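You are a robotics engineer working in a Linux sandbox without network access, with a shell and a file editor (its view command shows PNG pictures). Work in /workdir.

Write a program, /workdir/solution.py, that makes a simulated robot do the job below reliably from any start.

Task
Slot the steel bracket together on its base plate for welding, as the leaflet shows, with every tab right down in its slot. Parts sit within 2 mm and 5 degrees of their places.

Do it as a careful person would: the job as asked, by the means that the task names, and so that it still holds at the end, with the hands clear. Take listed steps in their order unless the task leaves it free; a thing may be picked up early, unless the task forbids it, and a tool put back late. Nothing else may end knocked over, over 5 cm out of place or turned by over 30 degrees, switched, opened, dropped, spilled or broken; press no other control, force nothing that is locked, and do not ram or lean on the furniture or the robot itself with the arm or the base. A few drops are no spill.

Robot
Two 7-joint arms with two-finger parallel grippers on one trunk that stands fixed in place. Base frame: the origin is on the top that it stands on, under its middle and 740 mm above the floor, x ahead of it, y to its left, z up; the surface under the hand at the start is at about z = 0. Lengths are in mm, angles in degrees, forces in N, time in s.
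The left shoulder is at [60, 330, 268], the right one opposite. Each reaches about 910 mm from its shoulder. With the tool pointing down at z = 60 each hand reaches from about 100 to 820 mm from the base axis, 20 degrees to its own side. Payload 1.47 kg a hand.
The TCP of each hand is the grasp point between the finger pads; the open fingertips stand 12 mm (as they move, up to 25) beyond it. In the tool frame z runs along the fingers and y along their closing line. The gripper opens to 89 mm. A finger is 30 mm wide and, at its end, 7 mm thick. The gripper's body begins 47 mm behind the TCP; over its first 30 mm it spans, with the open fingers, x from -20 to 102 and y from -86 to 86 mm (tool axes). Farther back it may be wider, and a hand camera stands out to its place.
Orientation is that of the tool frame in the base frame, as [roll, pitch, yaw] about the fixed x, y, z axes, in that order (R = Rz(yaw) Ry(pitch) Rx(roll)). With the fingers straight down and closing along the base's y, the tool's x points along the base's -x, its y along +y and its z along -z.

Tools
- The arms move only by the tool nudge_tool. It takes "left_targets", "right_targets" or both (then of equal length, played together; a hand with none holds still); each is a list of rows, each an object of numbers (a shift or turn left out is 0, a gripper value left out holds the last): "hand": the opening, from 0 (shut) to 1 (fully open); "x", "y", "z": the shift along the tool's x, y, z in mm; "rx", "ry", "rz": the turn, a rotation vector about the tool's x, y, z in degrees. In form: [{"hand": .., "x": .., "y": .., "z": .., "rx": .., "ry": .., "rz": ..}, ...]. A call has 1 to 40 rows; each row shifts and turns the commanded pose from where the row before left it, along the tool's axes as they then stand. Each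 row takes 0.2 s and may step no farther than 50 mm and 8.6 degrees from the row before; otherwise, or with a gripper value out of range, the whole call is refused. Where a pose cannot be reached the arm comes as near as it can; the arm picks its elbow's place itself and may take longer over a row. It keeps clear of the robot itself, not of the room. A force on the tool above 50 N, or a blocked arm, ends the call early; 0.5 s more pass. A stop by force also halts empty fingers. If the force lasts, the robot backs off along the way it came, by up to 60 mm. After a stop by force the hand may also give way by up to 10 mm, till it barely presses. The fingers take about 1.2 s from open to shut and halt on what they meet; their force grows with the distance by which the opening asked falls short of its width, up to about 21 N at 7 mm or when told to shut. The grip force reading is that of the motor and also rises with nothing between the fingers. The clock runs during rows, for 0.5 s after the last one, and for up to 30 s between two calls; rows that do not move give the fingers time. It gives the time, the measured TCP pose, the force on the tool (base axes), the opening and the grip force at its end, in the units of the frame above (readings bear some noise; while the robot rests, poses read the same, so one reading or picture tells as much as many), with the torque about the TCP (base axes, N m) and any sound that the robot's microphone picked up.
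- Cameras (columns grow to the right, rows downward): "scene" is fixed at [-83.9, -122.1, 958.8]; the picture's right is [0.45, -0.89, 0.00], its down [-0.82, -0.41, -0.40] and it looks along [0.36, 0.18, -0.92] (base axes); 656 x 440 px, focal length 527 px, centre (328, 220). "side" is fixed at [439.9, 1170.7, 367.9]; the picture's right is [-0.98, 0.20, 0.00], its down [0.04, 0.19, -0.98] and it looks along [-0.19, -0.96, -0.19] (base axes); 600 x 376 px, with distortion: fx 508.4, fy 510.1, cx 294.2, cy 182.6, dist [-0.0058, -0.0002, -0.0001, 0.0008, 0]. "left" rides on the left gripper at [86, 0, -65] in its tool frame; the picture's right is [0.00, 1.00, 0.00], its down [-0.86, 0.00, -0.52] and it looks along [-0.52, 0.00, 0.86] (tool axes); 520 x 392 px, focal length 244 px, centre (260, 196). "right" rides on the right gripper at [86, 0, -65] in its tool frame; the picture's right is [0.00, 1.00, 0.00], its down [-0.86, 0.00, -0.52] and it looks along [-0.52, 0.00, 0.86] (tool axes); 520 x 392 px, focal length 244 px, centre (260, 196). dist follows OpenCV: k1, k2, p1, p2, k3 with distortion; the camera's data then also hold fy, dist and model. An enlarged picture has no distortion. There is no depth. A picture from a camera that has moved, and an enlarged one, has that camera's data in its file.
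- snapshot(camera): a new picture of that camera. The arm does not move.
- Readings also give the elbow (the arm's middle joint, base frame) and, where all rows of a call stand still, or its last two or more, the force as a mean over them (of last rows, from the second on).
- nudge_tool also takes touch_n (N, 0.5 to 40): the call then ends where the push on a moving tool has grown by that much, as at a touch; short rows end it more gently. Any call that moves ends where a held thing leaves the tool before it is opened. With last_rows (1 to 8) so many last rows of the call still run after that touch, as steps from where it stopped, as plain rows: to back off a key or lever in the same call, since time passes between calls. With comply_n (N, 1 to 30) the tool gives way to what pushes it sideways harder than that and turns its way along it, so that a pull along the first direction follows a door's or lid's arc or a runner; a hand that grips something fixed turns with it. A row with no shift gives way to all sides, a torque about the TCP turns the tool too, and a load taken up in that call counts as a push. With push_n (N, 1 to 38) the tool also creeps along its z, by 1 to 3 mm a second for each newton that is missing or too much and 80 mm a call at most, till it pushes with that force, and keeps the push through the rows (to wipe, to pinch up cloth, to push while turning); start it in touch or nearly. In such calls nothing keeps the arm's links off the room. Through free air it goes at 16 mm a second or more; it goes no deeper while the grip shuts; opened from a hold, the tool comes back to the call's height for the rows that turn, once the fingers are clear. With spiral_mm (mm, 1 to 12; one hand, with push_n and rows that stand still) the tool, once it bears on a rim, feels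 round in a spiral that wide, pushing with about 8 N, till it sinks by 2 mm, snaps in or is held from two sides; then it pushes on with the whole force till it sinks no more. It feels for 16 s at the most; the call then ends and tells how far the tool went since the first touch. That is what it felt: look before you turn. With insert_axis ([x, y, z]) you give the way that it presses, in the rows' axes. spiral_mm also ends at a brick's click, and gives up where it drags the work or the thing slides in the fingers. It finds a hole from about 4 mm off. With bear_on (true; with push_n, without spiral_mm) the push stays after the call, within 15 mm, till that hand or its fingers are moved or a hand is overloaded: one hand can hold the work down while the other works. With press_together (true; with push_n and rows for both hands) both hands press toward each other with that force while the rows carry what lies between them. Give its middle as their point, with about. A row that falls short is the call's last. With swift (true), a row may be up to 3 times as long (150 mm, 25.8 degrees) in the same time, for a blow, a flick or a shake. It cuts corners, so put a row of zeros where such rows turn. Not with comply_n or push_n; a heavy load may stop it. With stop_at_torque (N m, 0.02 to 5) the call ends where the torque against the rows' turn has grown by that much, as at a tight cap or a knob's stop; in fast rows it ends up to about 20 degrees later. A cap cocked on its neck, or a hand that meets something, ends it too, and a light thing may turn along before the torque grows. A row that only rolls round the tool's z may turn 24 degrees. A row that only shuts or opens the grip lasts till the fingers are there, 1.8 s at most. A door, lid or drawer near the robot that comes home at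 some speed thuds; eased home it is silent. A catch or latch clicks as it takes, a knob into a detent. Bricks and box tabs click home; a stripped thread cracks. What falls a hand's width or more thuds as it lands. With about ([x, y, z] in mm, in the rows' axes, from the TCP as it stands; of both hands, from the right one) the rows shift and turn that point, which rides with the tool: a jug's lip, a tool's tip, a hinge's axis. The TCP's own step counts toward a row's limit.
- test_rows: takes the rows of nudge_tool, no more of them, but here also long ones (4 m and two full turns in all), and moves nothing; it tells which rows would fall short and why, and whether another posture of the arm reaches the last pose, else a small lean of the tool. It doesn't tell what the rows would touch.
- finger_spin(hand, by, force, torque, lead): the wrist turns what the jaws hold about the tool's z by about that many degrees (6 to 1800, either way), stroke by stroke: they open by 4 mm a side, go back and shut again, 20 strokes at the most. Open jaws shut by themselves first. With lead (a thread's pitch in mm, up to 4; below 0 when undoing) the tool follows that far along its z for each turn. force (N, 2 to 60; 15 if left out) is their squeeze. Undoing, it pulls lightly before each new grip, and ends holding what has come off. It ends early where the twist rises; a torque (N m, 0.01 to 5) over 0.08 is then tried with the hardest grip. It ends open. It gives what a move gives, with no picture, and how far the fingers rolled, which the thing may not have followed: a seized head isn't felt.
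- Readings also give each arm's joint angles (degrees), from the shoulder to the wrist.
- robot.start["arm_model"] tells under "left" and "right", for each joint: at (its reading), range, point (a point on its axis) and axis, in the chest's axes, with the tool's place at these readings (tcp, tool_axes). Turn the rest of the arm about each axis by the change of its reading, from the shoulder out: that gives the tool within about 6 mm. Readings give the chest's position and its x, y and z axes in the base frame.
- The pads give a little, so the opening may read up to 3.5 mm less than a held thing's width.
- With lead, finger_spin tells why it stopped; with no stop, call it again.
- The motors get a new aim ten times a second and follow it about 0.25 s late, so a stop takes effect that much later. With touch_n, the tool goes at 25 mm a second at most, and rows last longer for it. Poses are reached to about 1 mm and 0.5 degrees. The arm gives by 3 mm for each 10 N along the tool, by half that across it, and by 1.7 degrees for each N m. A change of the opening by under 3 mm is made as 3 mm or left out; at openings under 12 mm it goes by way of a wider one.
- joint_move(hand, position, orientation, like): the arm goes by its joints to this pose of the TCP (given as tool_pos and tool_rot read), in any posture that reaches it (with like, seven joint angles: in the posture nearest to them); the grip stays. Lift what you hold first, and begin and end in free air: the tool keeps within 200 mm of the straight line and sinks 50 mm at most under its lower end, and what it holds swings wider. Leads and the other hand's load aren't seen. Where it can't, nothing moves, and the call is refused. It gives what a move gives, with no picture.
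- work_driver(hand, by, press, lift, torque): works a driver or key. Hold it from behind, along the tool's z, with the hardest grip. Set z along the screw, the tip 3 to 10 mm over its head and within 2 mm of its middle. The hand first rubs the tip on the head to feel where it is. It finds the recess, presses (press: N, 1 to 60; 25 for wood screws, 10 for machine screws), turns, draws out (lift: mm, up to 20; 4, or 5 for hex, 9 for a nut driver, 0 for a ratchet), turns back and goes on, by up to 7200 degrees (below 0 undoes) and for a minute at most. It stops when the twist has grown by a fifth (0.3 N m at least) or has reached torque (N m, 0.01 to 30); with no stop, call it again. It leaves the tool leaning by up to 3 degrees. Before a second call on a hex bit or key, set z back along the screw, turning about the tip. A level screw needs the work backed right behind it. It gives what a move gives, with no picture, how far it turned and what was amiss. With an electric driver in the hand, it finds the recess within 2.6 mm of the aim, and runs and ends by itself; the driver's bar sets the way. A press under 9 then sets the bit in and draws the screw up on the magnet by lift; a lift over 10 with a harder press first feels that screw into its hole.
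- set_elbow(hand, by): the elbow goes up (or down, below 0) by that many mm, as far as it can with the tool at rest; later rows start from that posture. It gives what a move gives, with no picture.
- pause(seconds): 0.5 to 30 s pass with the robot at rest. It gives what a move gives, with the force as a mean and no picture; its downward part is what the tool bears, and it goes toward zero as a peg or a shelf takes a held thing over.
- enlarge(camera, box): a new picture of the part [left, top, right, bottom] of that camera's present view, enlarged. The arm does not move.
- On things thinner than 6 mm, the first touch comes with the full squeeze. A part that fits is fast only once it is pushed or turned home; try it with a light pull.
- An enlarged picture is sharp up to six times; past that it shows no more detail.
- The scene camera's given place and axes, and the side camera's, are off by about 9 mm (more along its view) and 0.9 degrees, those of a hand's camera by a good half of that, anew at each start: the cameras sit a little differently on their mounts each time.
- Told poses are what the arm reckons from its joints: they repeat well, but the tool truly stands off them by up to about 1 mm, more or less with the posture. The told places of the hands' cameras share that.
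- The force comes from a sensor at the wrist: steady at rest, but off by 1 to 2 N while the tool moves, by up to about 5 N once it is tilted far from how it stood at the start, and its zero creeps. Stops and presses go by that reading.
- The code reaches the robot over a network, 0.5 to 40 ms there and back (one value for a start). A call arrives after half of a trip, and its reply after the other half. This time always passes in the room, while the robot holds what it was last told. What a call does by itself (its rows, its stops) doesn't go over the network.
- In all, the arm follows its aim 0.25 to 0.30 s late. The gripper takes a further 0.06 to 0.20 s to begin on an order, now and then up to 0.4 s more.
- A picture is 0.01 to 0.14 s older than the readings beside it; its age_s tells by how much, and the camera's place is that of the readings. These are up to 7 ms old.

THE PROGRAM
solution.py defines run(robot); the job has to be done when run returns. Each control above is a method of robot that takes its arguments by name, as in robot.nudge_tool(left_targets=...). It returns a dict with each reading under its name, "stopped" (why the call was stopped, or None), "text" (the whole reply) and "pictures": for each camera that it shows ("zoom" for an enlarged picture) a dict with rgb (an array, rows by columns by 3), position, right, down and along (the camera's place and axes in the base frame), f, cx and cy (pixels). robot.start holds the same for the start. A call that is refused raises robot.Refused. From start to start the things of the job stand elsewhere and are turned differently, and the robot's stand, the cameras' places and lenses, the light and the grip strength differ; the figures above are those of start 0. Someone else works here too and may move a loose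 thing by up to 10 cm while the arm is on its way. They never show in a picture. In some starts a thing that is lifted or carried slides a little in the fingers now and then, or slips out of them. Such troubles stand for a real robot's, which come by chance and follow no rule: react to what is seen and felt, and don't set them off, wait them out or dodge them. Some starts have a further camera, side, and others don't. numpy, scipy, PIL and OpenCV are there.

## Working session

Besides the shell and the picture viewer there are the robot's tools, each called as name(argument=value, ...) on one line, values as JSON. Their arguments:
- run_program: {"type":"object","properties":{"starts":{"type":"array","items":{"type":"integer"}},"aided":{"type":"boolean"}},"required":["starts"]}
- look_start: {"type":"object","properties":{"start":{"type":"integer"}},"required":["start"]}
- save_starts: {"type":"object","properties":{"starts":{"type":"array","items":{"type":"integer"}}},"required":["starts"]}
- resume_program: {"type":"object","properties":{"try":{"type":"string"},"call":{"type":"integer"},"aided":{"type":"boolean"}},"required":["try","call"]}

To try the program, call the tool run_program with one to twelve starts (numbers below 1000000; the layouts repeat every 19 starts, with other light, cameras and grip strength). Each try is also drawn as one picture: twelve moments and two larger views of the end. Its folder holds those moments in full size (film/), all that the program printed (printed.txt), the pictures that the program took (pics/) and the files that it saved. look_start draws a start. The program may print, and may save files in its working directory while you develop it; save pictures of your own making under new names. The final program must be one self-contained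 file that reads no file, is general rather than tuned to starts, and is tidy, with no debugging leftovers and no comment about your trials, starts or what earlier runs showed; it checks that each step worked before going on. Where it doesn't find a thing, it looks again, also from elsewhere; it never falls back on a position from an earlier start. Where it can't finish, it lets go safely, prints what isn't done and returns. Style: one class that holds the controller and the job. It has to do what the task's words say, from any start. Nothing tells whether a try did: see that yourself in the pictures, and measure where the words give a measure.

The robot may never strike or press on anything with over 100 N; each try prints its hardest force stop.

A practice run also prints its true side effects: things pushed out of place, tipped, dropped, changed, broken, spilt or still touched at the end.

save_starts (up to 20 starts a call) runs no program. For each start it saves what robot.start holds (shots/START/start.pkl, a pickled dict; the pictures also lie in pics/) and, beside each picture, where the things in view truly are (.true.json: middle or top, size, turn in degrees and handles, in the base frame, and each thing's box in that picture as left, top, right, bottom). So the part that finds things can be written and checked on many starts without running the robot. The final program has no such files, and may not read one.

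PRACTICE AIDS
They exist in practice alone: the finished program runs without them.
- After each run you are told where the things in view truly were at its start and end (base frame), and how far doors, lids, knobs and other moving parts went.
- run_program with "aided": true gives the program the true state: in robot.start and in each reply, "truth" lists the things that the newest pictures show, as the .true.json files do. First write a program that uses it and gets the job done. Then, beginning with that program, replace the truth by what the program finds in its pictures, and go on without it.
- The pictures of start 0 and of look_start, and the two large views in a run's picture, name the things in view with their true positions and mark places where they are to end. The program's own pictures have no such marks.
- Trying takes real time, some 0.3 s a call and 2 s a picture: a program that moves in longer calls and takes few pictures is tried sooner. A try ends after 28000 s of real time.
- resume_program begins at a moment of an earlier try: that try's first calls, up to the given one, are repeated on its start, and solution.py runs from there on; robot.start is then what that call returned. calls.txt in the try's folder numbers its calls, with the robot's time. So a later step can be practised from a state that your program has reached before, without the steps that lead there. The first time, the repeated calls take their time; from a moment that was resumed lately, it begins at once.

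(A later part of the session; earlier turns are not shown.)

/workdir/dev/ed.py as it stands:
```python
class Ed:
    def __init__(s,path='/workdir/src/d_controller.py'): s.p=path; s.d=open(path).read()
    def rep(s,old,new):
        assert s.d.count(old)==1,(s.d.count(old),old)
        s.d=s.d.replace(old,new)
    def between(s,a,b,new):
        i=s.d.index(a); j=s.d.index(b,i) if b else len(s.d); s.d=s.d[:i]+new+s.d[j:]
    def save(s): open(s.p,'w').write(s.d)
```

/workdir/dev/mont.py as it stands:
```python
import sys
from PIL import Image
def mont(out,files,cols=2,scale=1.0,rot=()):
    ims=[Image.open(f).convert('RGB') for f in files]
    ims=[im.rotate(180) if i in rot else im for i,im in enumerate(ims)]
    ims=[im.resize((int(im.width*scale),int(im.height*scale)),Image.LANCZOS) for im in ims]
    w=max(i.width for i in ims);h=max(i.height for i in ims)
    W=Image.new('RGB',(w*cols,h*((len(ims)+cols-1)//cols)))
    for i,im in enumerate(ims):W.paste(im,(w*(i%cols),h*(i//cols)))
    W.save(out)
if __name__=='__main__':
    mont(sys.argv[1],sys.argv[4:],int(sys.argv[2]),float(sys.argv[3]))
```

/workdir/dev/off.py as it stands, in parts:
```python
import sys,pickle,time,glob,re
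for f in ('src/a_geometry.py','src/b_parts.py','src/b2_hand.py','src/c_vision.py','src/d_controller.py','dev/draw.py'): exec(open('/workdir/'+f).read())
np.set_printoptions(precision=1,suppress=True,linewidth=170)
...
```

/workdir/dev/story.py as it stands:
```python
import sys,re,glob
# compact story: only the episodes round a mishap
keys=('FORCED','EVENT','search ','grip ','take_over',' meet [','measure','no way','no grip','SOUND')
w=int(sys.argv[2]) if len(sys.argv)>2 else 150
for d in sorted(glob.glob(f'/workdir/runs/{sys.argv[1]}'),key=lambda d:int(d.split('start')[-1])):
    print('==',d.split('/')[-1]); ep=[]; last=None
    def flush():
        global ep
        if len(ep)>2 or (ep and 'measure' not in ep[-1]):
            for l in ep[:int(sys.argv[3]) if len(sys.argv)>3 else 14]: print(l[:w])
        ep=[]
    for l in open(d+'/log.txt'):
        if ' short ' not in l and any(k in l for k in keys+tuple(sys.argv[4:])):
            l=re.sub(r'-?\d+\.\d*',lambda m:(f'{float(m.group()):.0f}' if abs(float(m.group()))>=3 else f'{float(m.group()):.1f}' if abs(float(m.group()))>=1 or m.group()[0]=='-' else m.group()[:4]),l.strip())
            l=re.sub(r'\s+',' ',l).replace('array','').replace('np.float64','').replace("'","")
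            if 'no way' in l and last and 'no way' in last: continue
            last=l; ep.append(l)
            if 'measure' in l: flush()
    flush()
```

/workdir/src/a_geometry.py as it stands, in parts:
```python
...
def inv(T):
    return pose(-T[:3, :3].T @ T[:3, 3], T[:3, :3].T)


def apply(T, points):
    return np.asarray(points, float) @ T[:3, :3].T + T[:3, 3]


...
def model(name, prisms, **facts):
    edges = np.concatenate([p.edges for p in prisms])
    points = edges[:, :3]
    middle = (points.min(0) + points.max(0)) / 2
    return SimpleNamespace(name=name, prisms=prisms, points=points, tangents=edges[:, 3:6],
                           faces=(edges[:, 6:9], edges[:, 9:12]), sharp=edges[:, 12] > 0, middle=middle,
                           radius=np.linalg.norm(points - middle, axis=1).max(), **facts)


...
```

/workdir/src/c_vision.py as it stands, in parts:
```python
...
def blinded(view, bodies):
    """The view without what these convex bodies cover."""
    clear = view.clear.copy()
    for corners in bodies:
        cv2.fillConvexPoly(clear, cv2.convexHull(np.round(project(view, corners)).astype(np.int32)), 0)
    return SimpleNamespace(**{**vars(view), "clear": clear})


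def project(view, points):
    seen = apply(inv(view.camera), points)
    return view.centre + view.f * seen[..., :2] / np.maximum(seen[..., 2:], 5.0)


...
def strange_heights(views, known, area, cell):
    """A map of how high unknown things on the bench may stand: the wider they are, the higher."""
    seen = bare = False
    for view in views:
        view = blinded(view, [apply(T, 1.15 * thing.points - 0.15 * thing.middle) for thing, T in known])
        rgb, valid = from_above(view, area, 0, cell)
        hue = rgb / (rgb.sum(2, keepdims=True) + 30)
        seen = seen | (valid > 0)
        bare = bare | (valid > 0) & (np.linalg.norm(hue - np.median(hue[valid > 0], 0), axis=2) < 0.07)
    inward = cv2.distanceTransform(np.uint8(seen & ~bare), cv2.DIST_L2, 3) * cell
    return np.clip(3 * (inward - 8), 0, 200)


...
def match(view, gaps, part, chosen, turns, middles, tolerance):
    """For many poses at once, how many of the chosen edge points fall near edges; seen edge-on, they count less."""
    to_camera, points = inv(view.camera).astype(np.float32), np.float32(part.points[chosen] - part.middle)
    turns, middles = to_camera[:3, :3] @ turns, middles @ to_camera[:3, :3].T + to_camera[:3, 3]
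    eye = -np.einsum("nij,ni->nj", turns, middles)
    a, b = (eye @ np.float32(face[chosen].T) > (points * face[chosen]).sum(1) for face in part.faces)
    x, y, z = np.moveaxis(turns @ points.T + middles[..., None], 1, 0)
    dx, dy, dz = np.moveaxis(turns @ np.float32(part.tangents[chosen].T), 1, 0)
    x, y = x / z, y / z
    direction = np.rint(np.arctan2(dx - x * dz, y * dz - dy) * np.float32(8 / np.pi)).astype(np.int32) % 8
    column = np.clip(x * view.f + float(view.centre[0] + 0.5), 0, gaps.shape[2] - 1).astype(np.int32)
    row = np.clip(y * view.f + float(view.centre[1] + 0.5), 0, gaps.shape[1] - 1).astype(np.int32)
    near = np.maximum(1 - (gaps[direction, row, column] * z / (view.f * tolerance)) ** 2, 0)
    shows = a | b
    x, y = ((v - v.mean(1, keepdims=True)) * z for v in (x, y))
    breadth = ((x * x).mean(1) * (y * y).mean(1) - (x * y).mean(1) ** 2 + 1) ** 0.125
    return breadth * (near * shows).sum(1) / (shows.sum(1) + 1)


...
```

View /tmp/m.png

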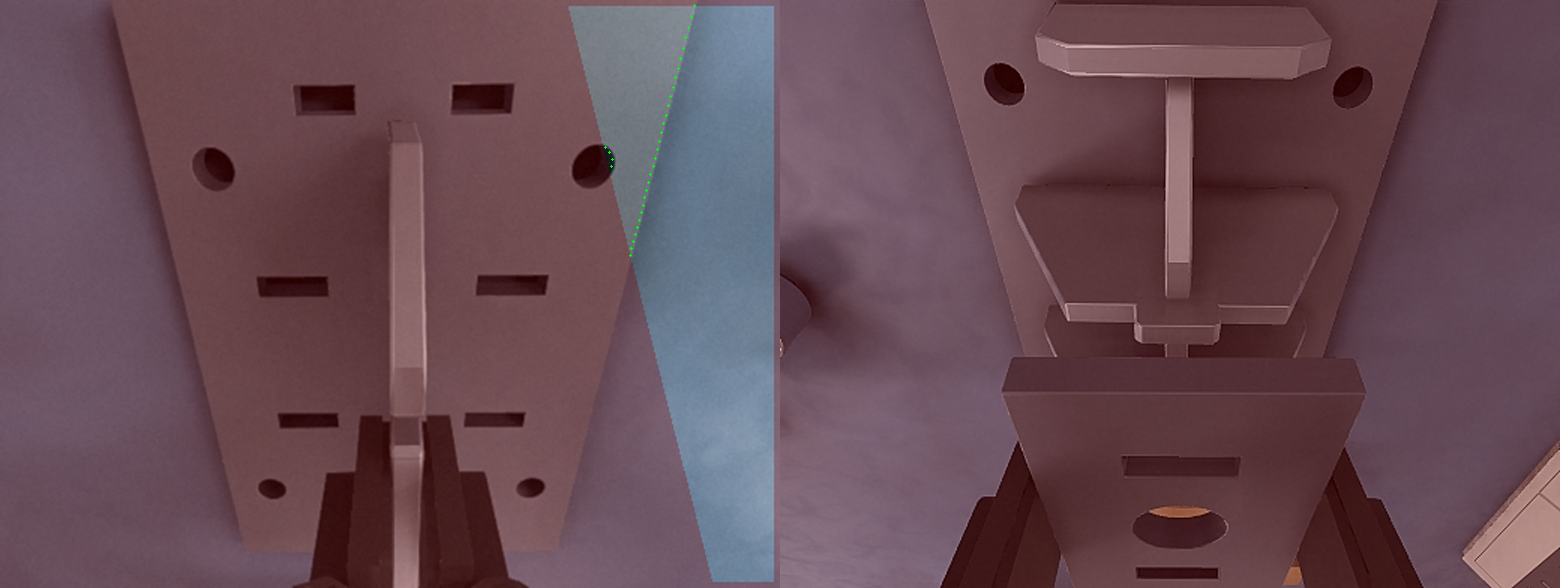

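```bash
cd /workdir && python3 - <<'EOF'
import sys; sys.path.insert(0,'dev')
from ed import Ed
e=Ed('src/c_vision.py')
e.rep('''    for corners in bodies:
        cv2.fillConvexPoly(clear, cv2.convexHull(np.round(project(view, corners)).astype(np.int32)), 0)
''','''    for corners in bodies:
        depths = apply(inv(view.camera), corners)[:, 2] - 10
        ahead, behind = np.flatnonzero(depths > 0), np.flatnonzero(depths <= 0)
        cuts = [corners[a] + (corners[b] - corners[a]) * depths[a] / (depths[a] - depths[b])
                for a, b in product(ahead, behind)]
        if len(ahead):
            pixels = project(view, [*corners[ahead], *cuts])
            cv2.fillConvexPoly(clear, cv2.convexHull(np.round(pixels).astype(np.int32)), 0)
''')
e.rep("view = blinded(view, [apply(T, 1.15 * thing.points - 0.15 * thing.middle) for thing, T in known])","view = blinded(view, [apply(T, 1.15 * thing.corners - 0.15 * thing.middle) for thing, T in known])")
e.rep("    x, y = x / z, y / z\n","    z = np.maximum(z, 10)\n    x, y = x / z, y / z\n")
e.rep("breadth = ((x * x).mean(1) * (y * y).mean(1) - (x * y).mean(1) ** 2 + 1) ** 0.125","breadth = np.maximum((x * x).mean(1) * (y * y).mean(1) - (x * y).mean(1) ** 2, 1) ** 0.125")
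e.save()
e=Ed('src/a_geometry.py')
e.rep("radius=np.linalg.norm(points - middle, axis=1).max(), **facts)","radius=np.linalg.norm(points - middle, axis=1).max(),\n                           corners=points[ConvexHull(points).vertices], **facts)")
e.save()
EOF
python3 dev/story.py '016_start15' 150 30;  python3 dev/story.py '016_start19' 150 20
```

```text
== 016_start15
145 grip right [ 283 -115 68 -180 0. -180] tips [23 -0.0 29] 6 24 True cost 0.34 beyond 0
164 FORCED cross rib [264 13 158 180 0.2 88]
164 EVENT (long web, [250, 88, 35], -33, 0) (cross rib, [188, -30, 3], -16, 90)
183 search 24 3 cross rib 0.75 [196 -2.3 2.9 90 -0.4 -16] [264 36 15 ] (0, ([-0.2, -0.6, -0.1]), -0.2, 90)
197 grip right [186 -35 20 180 0.37 164] tips [-0.0 -2.5 34] 68 80 False cost 7 beyond 0
223 meet [233 -20 160 -46 9 -10] giver [ 240 -10 196 -136 9 -11] taker [215 23 202 135 -1.7 0.26] tips [-25 0. 31]
233 take_over 29 cross rib 0.73 [-0.1 -0.1 -0.4 0.07 -0.3 -0.5] (0, ([-0.3, 0. , 0.14]), -0.6, 46)
303 measure [39, 40] cross rib 0.69 [ 0.29 0.45 -0.1 0.24 -0.1 -0.1] (0, ([0.05, 0.46, 0.19]), -0.6, 0)
459 grip left [ 283 315 52 180 0. -180] tips [23 -0.0 13] 6 24 True cost 0.55 beyond 0
475 FORCED end plate [ 282 315 144 -180 0.3 -180 ]
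475 EVENT (end plate, [170, 314, 26], -177, 170)
494 search 66 3 end plate 0.58 [168 314 40 179 -10 3] [259 315 15 ] (0, ([ 0.62, -0.0, 0.46]), 0.3, 170)
494 grip left [170 314 44 179 20 3 ] tips [-9 0. 18] 6 24 False cost 6 beyond 6
536 meet [300 14 180 89 65 -1.6] giver [ 298 17 183 -138 -51 -126] taker [286 -25 209 -91 65 -1.6] tips [-32 -0.0 14]
548 take_over 71 end plate 0.82 [ 3 -0.2 2.3 0.08 -15 -0.8] (1, ([-0.4, 1.1, 1.2]), 4, 74)
572 no way left [220 288 268 180 28 75 ]
588 play right 5 {push_n: 10, insert_axis: [0.02, 0.00, 0.99], spiral_mm: 2} [ 170 102 47 -180 1.3 56] [-0.5 -2.6 7] 6 stopped in row 5 (right hand): 
603 grip right [ 300 -250 26 -180 0. -180] tips [ 0. 0. -8] 56 68 True cost 0.34 beyond 0
622 FORCED top plate [250 88 119 180 0. 147]
622 EVENT (long web, [250, 88, 35], -33, 0) (cross rib, [271, 75, 39], 57, 0) (end plate, [189, 129, 24], 56, 0) (cross rib, [229, 102, 39], 57, 0) (e
642 search 79 3 top plate 0.83 [241 -5 6 -13 0.65 148] [250 88 15 ] (0, ([-0.1 , 0.15, -0.4]), 0.1, 12)
654 grip right [242 -12 29 167 0.65 148] tips [-4 -0.0 2.5] 56 68 True cost 2.9 beyond 0
674 no way left [304 274 268 180 28 75 ]
691 measure [86] top plate 0.73 [ 0.77 -0.8 -0.4 -0.1 -0.1 0.18] (0, ([-0.4, 0.11, -0.3]), -0.1, 0)
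694 grip right [ 218 -203 35 180 0. 90] tips [0. 0. 3] 32 44 True cost 1.1 beyond 0
716 FORCED round boss [ 229 -105 132 -180 -0.3 109]
716 EVENT
730 search 90 3 round boss 0.20 [ 337 -136 15 -90 5 91] [ 229 -105 15 ] (90, ([-30, 85, -0.8 ]), -81, 90)
748 search 90 5 round boss 0.44 [ 362 -212 10 -3 -12 0.89] [ 229 -105 15 ] (9, ([0.54, 9 , 0.98]), 9, 90)
820 search 106 3 round boss 0.24 [ 363 -224 9 -4 -0.7 -0.3] [ 476 -100 15] (4, ([ 3, -2.5 , 0.22]), 8, 90)
834 search 106 5 round boss 0.41 [ 358 -214 9 -0.1 16 0.48] [ 476 -100 15] (6, ([0.33, 7, 0.06]), 8, 90)
847 no way left [117 260 191 180 -1.0 -58 ]
847 search 111 3 round boss 0.39 [206 203 33 52 -17 13] [ 87 308 15 ] (446, ([-154, 418, 21 ]), 21, 90)
847 no way left [119 262 191 180 -1.0 -55 ]
847 search 111 5 round boss 0.44 [ 177 293 36 -115 2.3 0.5 ] [ 87 308 15 ] (551, ([-183, 520, 17]), 8, 90)
878 search 116 3 round boss 0.10 [254 91 79 -7 -2.3 148] [250 88 15 ] (336, ([-107, 311, 71]), -24, 90)
892 search 116 5 round boss 0.09 [273 183 21 138 -56 -39] [250 88 15 ] (406, ([-86, 397, 1.6]), -30, 90)
915 search 121 3 round boss 0.06 [ 115 333 28 -179 -7 179] [260 265 15 ] (605, ([-246, 554, 5]), 7, 90)
932 search 121 5 round boss 0.09 [ 368 292 22 -113 -4 94] [260 265 15 ] (513, ([ 0.99, 513, 3]), -78, 90)
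962 search 126 3 round boss 0.69 [ 358 -227 16 -90 12 -8] [ 259 -140 15 ] (1, ([-0.6, 0.86, 0.15]), -0.3, 90)
962 grip right [ 362 -233 35 -168 0.41 82 ] tips [ 0. 5 -5] 32 44 False cost 6 beyond 0
1003 SOUND heard thud
1003 play right 12 {} [ 251 -19 185 -147 -39 93] [ 0.31 0.75 -0.5] 0.00 stopped in row 12 (right hand): the held thing left the tool; the commanded po
1004 EVENT (long web, [250, 88, 35], -33, 0) (cross rib, [271, 75, 39], 57, 0) (cross rib, [229, 102, 39], 56, 0) (end plate, [312, 48, 24], -124, 0) 
1019 search 131 3 round boss 0.24 [ 332 -137 8 7 -2.2 -0.7] [239 -0.4 15 ] (444, ([432 , 105, -1.4]), -45, 90)
1038 search 131 5 round boss 0.12 [292 -84 25 38 13 -16] [239 -0.4 15 ] (421, ([392, 155, 15]), -60, 90)
1096 search 146 3 round boss 0.22 [ 615 -180 28 157 -12 -176] [ 474 -100 15] (716, ([713, 65, 6]), -40, 90)
1110 search 146 5 round boss 0.20 [ 330 -139 9 -0.7 -1.9 -1.1] [ 474 -100 15] (441, ([429, 104, -0.0]), -45, 90)
1124 no way left [115 261 191 180 -1.0 -58 ]
1124 search 151 3 round boss 0.22 [176 292 34 114 -27 170 ] [ 86 308 15 ] (608, ([276, 542, 15]), -54, 90)
1124 no way left [118 262 191 180 -1.0 -55 ]
1124 search 151 5 round boss 0.44 [ 177 294 39 150 61 -122] [ 86 308 15 ] (610, ([277, 543, 20]), 14, 90)
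1153 search 156 3 round boss 0.09 [340 48 27 -95 8 58] [250 88 15 ] (524, ([434, 294, 11]), 14, 90)
1168 search 156 5 round boss 0.06 [342 48 22 -88 -1.5 59] [250 88 15 ] (525, ([436, 294, 7]), 15, 90)
1191 search 161 3 round boss 0.12 [346 291 26 -74 -15 -87] [260 265 15 ] (700, ([453, 534, 12]), 49, 90)
1207 search 161 5 round boss 0.07 [347 291 20 -73 -9 -93] [260 265 15 ] (701, ([454, 534, 6]), 43, 90)
1232 search 166 3 round boss 0.25 [ 319 -141 17 -107 -37 -79] [ 259 -140 15 ] (437, ([426, 102, -0.8 ]), 57, 90)
1251 search 166 5 round boss 0.10 [ 324 -139 30 -107 19 -94] [ 259 -140 15 ] (443, ([430, 105, 12]), 42, 90)
1275 search 171 3 round boss 0.18 [ 340 -149 19 -65 -31 77] [ 300 -250 15 ] (443, ([434, 93, 6]), 34, 90)
1292 search 171 5 round boss 0.19 [ 399 -96 31 -174 -7 0.11] [ 300 -250 15 ] (521, ([500, 148, 8]), -44, 90)
== 016_start19
138 grip right [ 283 -115 68 -180 0. -180] tips [23 -0.0 29] 6 24 True cost 0.34 beyond 0
156 FORCED cross rib [ 219 1.0 159 -180 0. 173]
156 EVENT (long web, [199, 28, 35], 83, 0) (cross rib, [196, 3, 48], -7, 2)
176 search 24 3 cross rib 0.59 [195 2.1 19 -1.6 0.1 -7] [195 4 15 ] (0, ([-0.4, -0.1, 0.16]), 0.2, 2)
190 grip right [ 219 0.78 72 -178 -0.1 173] tips [23 -0.0 29] 6 24 True cost 0.64 beyond 0
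244 play right 5 {push_n: 10, insert_axis: [-0.1, -0.0, 0.99], spiral_mm: 2} [219 -0.3 64 179 -3 172] [ 0.65 -0.5 4] 6 stopped in row 5 (right hand): 
281 EVENT (cross rib, [269, 265, 44], 0.0, 0) (end plate, [260, 315, 29], 0.0, 0)
299 search 40 3 cross rib 0.58 [269 264 15 -0.2 0.23 -0.1] [260 265 15 ] (0, ([ 0.03, -0.5, 0.25]), -0.1, 0)
299 grip left [ 292 265 68 -180 -0.2 180] tips [23 -0.0 29] 6 24 True cost 0.33 beyond 0
325 FORCED cross rib [ 242 112 161 -180 0. 175]
325 EVENT (long web, [199, 28, 35], 82, 0) (cross rib, [195, 3, 39], -8, 0)
340 search 45 3 cross rib 0.06 [273 193 15 2.6 -1.2 -0.6] [221 114 15 ] (114, ([-109, -13, 31]), -36, 97)
361 search 45 5 cross rib 0.13 [323 199 27 84 11 33] [221 114 15 ] (53, ([-42, -29, 16 ]), -1.8, 97)
421 no way right [ 95 -331 191 180 -1.0 34 ]
421 search 58 3 cross rib 0.20 [ 202 -210 78 -180 3.0 -92] [ 49 -362 15 ] (211, ([ 8, -211, 9]), -84, 0)
421 no way right [ 93 -329 191 180 -1.0 37 ]
421 search 58 5 cross rib 0.09 [ 204 -242 74 179 -0.2 93] [ 49 -362 15 ] (244, ([ 9, -245, 6]), -79, 0)
421 no way right [ 116 -256 191 180 -1.0 59 ]
421 search 63 3 cross rib 0 None [ 87 -304 15 ] False
421 no way right [ 113 -255 191 180 -1.0 62 ]
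421 search 63 5 cross rib 0.19 [ 234 -185 47 -59 26 136] [ 87 -304 15 ] (203, ([ 16, -202, 21]), -36, 0)
481 search 68 3 cross rib 0.82 [ 366 228 17 -97 -14 -145] [468 187 15 ] (0, ([-0.1, -0.0, 0.23]), -0.2, 97)
481 grip left [ 385 199 28 173 1.2 -147] tips [-1.1 4 34] 68 80 False cost 4 beyond 0
511 meet [247 20 159 -44 -1.6 160] giver [ 238 10 193 -134 9 170] taker [264 -27 197 134 -12 170] tips [-25 0. 31]
518 take_over 73 cross rib 0.69 [ 1.0 -0.4 -0.1 0.48 -0.1 -0.3] (0, ([0.18, 0.94, 0.24]), -0.1, 44)
581 measure [83, 84] cross rib 0.68 [ 0.28 -0.3 -0.5 -0.4 0.3 0.39] (0, ([-0.4, 0.45, -0.3]), 1.0, 0)
610 EVENT (end plate, [263, -165, 29], 1.0, 0) (top plate, [300, -247, 16], -6, 0)
622 search 88 3 end plate 0.61 [ 263 -165 14 0.13 0.29 0.4 ] [ 260 -164 15 ] (0, ([ 0.07, 0.12, -0.8]), -0.6, 0)
622 grip right [ 286 -165 52 180 -0.3 -180 ] tips [23 -0.0 13] 6 24 True cost 0.87 beyond 0
680 measure [97, 98] end plate 0.71 [ 0.39 -0.4 -0.1 0.11 -0.3 -0.1] (0, ([-0.4, 0.52, -0.4]), 0.5, 0)
759 grip right [ 300 -247 26 180 0. 174] tips [ 0. 0. -8] 56 68 True cost 0.27 beyond 0
780 FORCED top plate [ 198 27 118 -180 0.5 83]
780 EVENT (long web, [199, 28, 35], 82, 0) (cross rib, [202, 53, 39], 172, 0) (end plate, [208, 101, 24], -8, 0) (cross rib, [195, 3, 39], -8, 0) (end
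800 search 111 3 top plate 0.72 [199 29 77 0.11 0.1 -97] [198 28 15 ] (1, ([-0.8, -0.7, -1.1]), 0.2, 0)
800 grip left [ 199 29 91 -180 0.1 -97] tips [ 0. 0. -8] 56 68 True cost 0.59 beyond 0
849 measure [120, 121] top plate 0.74 [-0.5 0.3 -0.0 -0.3 0.16 0.78] (0, ([ 0.01, -0.8, -0.1]), 0.3, 0)
863 grip right [ 88 -219 37 180 15 60] tips [-2.7 -5 6 ] 32 44 True cost 3 beyond 14
886 SOUND heard thud
886 FORCED round boss [ 125 -136 135 180 15 82]
886 EVENT (end plate, [189, -45, 24], -8, 0) (round boss, [59, -191, 16], 48, 90)
900 search 125 3 round boss 0.61 [ 64 -196 15 -72 89 67] [ 125 -138 15 ] (1, ([-0.1, -0.1, -1.3]), 19, 90)
900 grip right [ 66 -191 34 166 0.24 -41] tips [5 1.3 2.6 ] 32 44 False cost 7 beyond 2
937 meet [244 -4 176 33 -46 -93] giver [ 243 -18 190 -152 37 -50] taker [230 19 198 134 -1.9 -0.8] tips [-0.0 -7 14]
947 take_over 130 round boss 0.49 [-0.1 -0.1 -0.9 0.56 2.6 0. ] (1, ([-0.4, -0.9, 0.36]), -86, 54)
996 measure [136, 137] round boss 0.78 [-0.2 0.38 0.48 -0.5 -0.2 -0.0] (0, ([ 0.01, 0.25, -0.7 ]), 77, 0)
```

```bash
cd /workdir && python3 dev/story.py '016_start2[12]' 140 14
```

```text
== 016_start21
100 EVENT (long web, [285, 112, 44], 88, 0)
114 search 15 3 long web 0.66 [285 113 19 -0.1 0.2 -92] [283 94 15 ] (0, ([-0.1, 0.84, 0.28]), -0.2, 0)
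114 grip left [285 113 77 180 0.2 -92] tips [ 0. 0. 34] 6 24 True cost 0.64 beyond 0
169 measure [24, 25] long web 0.65 [ 0.14 -0.2 -0.4 0.16 0.04 -0.1] (0, ([ 0.28, -0.2, 0.29]), 0.3, 0)
258 grip left [ 333 316 68 180 0. -180] tips [23 -0.0 29] 6 24 True cost 0.33 beyond 0
275 FORCED cross rib [ 320 217 159 -180 0.1 180]
275 EVENT (long web, [284, 95, 35], 89, 0) (cross rib, [397, 145, 7], 153, 93)
297 search 42 3 cross rib 0.75 [383 120 9 -93 6 -27] [297 217 15 ] (1, ([-0.5 , 1.3, 0.3 ]), -0.5, 93)
297 grip left [ 400 150 24 -177 -6 153] tips [ 0. 2.5 34] 68 80 False cost 6 beyond 0
322 play left 15 {} [ 402 149 113 -177 -7 152] [-0.3 0.1 0.6] 18 stopped in row 13 (left hand): the held thing left the tool; the commanded 
324 EVENT (long web, [284, 95, 35], 89, 0) (cross rib, [395, 142, 8], 151, 93)
335 search 47 3 cross rib 0.85 [381 117 9 -93 6 -29] [397 146 15 ] (1, ([-0.1, 0.97, -0.3]), 0.3, 93)
335 grip left [ 399 147 24 -177 -6 151] tips [ 0. 2.5 34] 68 80 False cost 5 beyond 0
379 search 52 3 cross rib 0.81 [409 100 2.5 90 0.12 151] [381 117 15 ] (1, ([ 0.83, 0.66, -0.3]), 0.3, 90)
379 grip left [425 129 19 180 0.12 151] tips [-0.0 -2.5 34] 68 80 False cost 6 beyond 0
418 meet [248 20 160 -46 12 169] giver [239 8 195 136 -12 -11] taker [263 -23 203 135 1.8 180] tips [-25 0. 31]
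424 take_over 57 cross rib 0.75 [-0.1 -0.1 -0.5 0.18 0.14 -0.1] (0, ([0.48, 0.55, 0.49]), -0.2, 48)
489 measure [67, 68] cross rib 0.74 [-0.0 -0.0 -0.3 0.16 -0.0 0.08] (0, ([-0.2, -0.1, 0.06]), 0.4, 0)
567 grip right [ 333 -115 52 180 0. 180] tips [23 -0.0 13] 6 24 True cost 0.55 beyond 0
585 FORCED end plate [318 -47 144 180 -0.1 180]
585 EVENT (cross rib, [284, 70, 39], -1.0, 0) (end plate, [328, -121, 26], -46, 90)
601 search 81 3 end plate 0.79 [ 337 -111 26 90 -0.1 -46] [296 -47 15 ] (1, ([-0.7, 0.96, -0.1]), -0.4, 90)
601 grip right [ 351 -145 47 -180 0.14 134] tips [35 -2.5 14] 44 56 False cost 8 beyond 0
635 meet [240 -10 170 -45 -2.1 -0.1] giver [ 205 -15 194 -135 -1.6 0.1] taker [ 262 17 198 -135 2.1 180] tips [23 -0.0 13]
642 take_over 86 end plate 0.71 [-0.3 0.32 0.6 -0.5 -0.5 0.12] (1, ([-0.7, 1.0 , 0.55]), -0.5, 45)
697 measure [92, 93] end plate 0.76 [-0.6 0.13 -0.1 0.22 0.14 0.14] (0, ([ 0.62, 0.57, -0.0]), 0.6, 0)
712 grip right [ 357 -196 26 180 0. 179] tips [ 0. 0. -8] 56 68 True cost 0.32 beyond 0
727 FORCED top plate [ 357 -195 94 180 0.3 179]
727 EVENT (top plate, [357, -201, 16], -2.0, 0)
741 search 97 3 top plate 0.81 [ 357 -201 12 -0.1 -0.1 -1.6] [ 357 -195 15 ] (0, ([-0.3, 0.5 , -0.1]), 0.4, 0)
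741 grip right [ 357 -200 26 -180 0.1 178] tips [ 0. 0. -8] 56 68 True cost 0.32 beyond 0
800 play right 5 {push_n: 10, insert_axis: [-0.0, 1.2e-16, 0.99], spiral_mm: 2} [283 94 83 180 -2.5 89] [ 0.69 -1.5 4] 56 stopped in row 5 (
824 grip left [121 74 35 180 0. -75] tips [-0.0 -0.0 3] 32 44 True cost 0.83 beyond 0
845 SOUND heard thud
845 FORCED round boss [ 202 84 132 -180 -0.2 -113]
845 EVENT (long web, [284, 95, 35], 89, 0) (cross rib, [284, 120, 39], -1.0, 0) (cross rib, [284, 70, 39], -1.0, 0) (end plate, [283, 20, 24
859 search 111 3 round boss 0.62 [170 98 11 -42 -14 28] [203 85 15 ] (0, ([ 0.5 , 0.17, -0.6]), -38, 44)
859 grip left [ 158 111 41 -176 -14 -52] tips [-1.0 4 12] 32 44 True cost 4 beyond 0
917 measure [120, 121] round boss 0.79 [ 0.24 -0.3 0.16 -0.1 -0.3 -0.0] (0, ([ 0.1 , 0.57, -0.5]), -68, 0)
== 016_start22
294 grip left [ 333 366 52 -180 0. -180] tips [23 -0.0 13] 6 24 True cost 0.55 beyond 0
310 FORCED end plate [ 332 365 106 -180 0.1 -180]
310 EVENT (end plate, [412, 370, 32], -167, 146)
329 search 50 3 end plate 0.56 [ 404 371 43 -165 31 -167] [309 365 15 ] (0, ([-0.1, -0.5, -0.8]), -0.2, 146)
329 grip left [ 405 372 47 -167 1.6 -174] tips [ 9 -0.0 18] 6 24 False cost 5 beyond 0
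352 play left 15 {} [ 404 373 90 -168 1.5 -175 ] [-0.1 -0.4 -0.3] 0.00 stopped in row 6 (left hand): the held thing left the tool; the comma
354 EVENT (end plate, [417, 387, 3], -172, 90)
369 search 55 3 end plate 0.81 [ 415 401 2.5 -88 0.55 -172] [411 370 15 ] (0, ([-0.2, 0.17, -0.1]), -0.4, 90)
369 grip left [ 447 392 24 -178 0.55 -172] tips [-31 2.5 14] 44 56 False cost 7 beyond 0
403 meet [ 240 10 170 -45 -1.9 -180 ] giver [ 270 16 196 -135 -2.0 180] taker [ 218 -17 198 -135 1.9 0.1 ] tips [23 -0.0 13]
413 take_over 60 end plate 0.73 [ 0.22 -0.1 -0.3 -2.1 0. -0.3] (0, ([-0.2, 0.93, 0.04]), -0.2, 47)
466 measure [66, 67] end plate 0.73 [-0.2 0.03 -0.1 0.19 -0.2 0.22] (0, ([-0.0, -0.1, 0.04]), -0.5, 0)
481 grip right [ 333 -115 52 180 0. 180] tips [23 -0.0 13] 6 24 True cost 0.55 beyond 0
499 FORCED end plate [ 292 154 142 -180 0.2 -150]
499 EVENT (long web, [309, 113, 35], 125, 0) (cross rib, [295, 133, 39], 34, 0) (end plate, [352, 52, 24], 35, 0) (cross rib, [324, 92, 39],
519 search 71 3 end plate 0.61 [297 53 19 -20 0.04 -17] [273 142 15 ] (1, ([-0.6, 0.7 , -0.4]), 0.2, 21)
519 grip left [271 77 61 160 0.04 -17] tips [-32 0. 20] 6 13 True cost 6 beyond 0
577 measure [80, 81] end plate 0.75 [-0.3 0.44 -0.2 0.08 0.26 -0.1] (0, ([-0.9 , 0.35, -0.0 ]), 0.1, 0)
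590 grip right [ 359 -201 26 180 0. 179] tips [ 0. 0. -8] 56 68 True cost 0.32 beyond 0
606 FORCED top plate [ 359 -201 102 180 -0.2 179]
606 EVENT (top plate, [358, -195, 16], 2.0, 0)
627 search 85 3 top plate 0.74 [ 359 -195 12 -0.3 -0.1 2.2] [ 359 -201 15 ] (0, ([ 0.68, -0.2, 0.45]), 0.2, 0)
627 grip right [ 359 -195 26 -180 0.12 -178] tips [ 0. 0. -8] 56 68 True cost 0.36 beyond 0
680 measure [94, 95] top plate 0.66 [ 0.67 -0.7 -0.1 -0.2 0.08 -0.3 ] (0, ([-0.2, 0.7 , 0.03]), 0.0, 0)
693 grip right [ 160 -214 37 180 15 105] tips [ 1.4 -5 6 ] 32 44 True cost 2.8 beyond 23
714 FORCED round boss [214 -95 135 180 15 123]
714 EVENT (round boss, [275, -156, 15], -2.0, 180)
728 search 99 3 round boss 0.59 [ 275 -156 22 -179 -0.4 113] [215 -98 15 ] (0, ([ 0.11, -0.2, 0.27]), -65, 180)
728 grip right [ 276 -160 31 -179 -0.1 98] tips [-4 -1.0 16 ] 32 44 False cost 5 beyond 0
759 meet [300 -7 182 105 9 179] giver [ 296 -15 184 -105 -8 0.8] taker [ 301 31 178 -150 -73 -120] tips [-0.0 -6 16 ]
767 take_over 104 round boss 0.43 [ 1.2 -0.0 1.0 0.06 1.6 0.02] (3, ([-2.0, 1.5, 1.7]), -62, 105)
815 measure [110, 111] round boss 0.76 [-0.4 -0.6 0.06 -0.2 0.08 0.01] (1, ([-0.5, 0.58, -1.0]), 74, 0)
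```

```bash
cd /workdir && python3 dev/mont.py /tmp/m.png 3 0.5 runs/016_start0/v/04[5-8].jpg runs/016_start0/v/06[12].jpg
```

```text
(no output)
```

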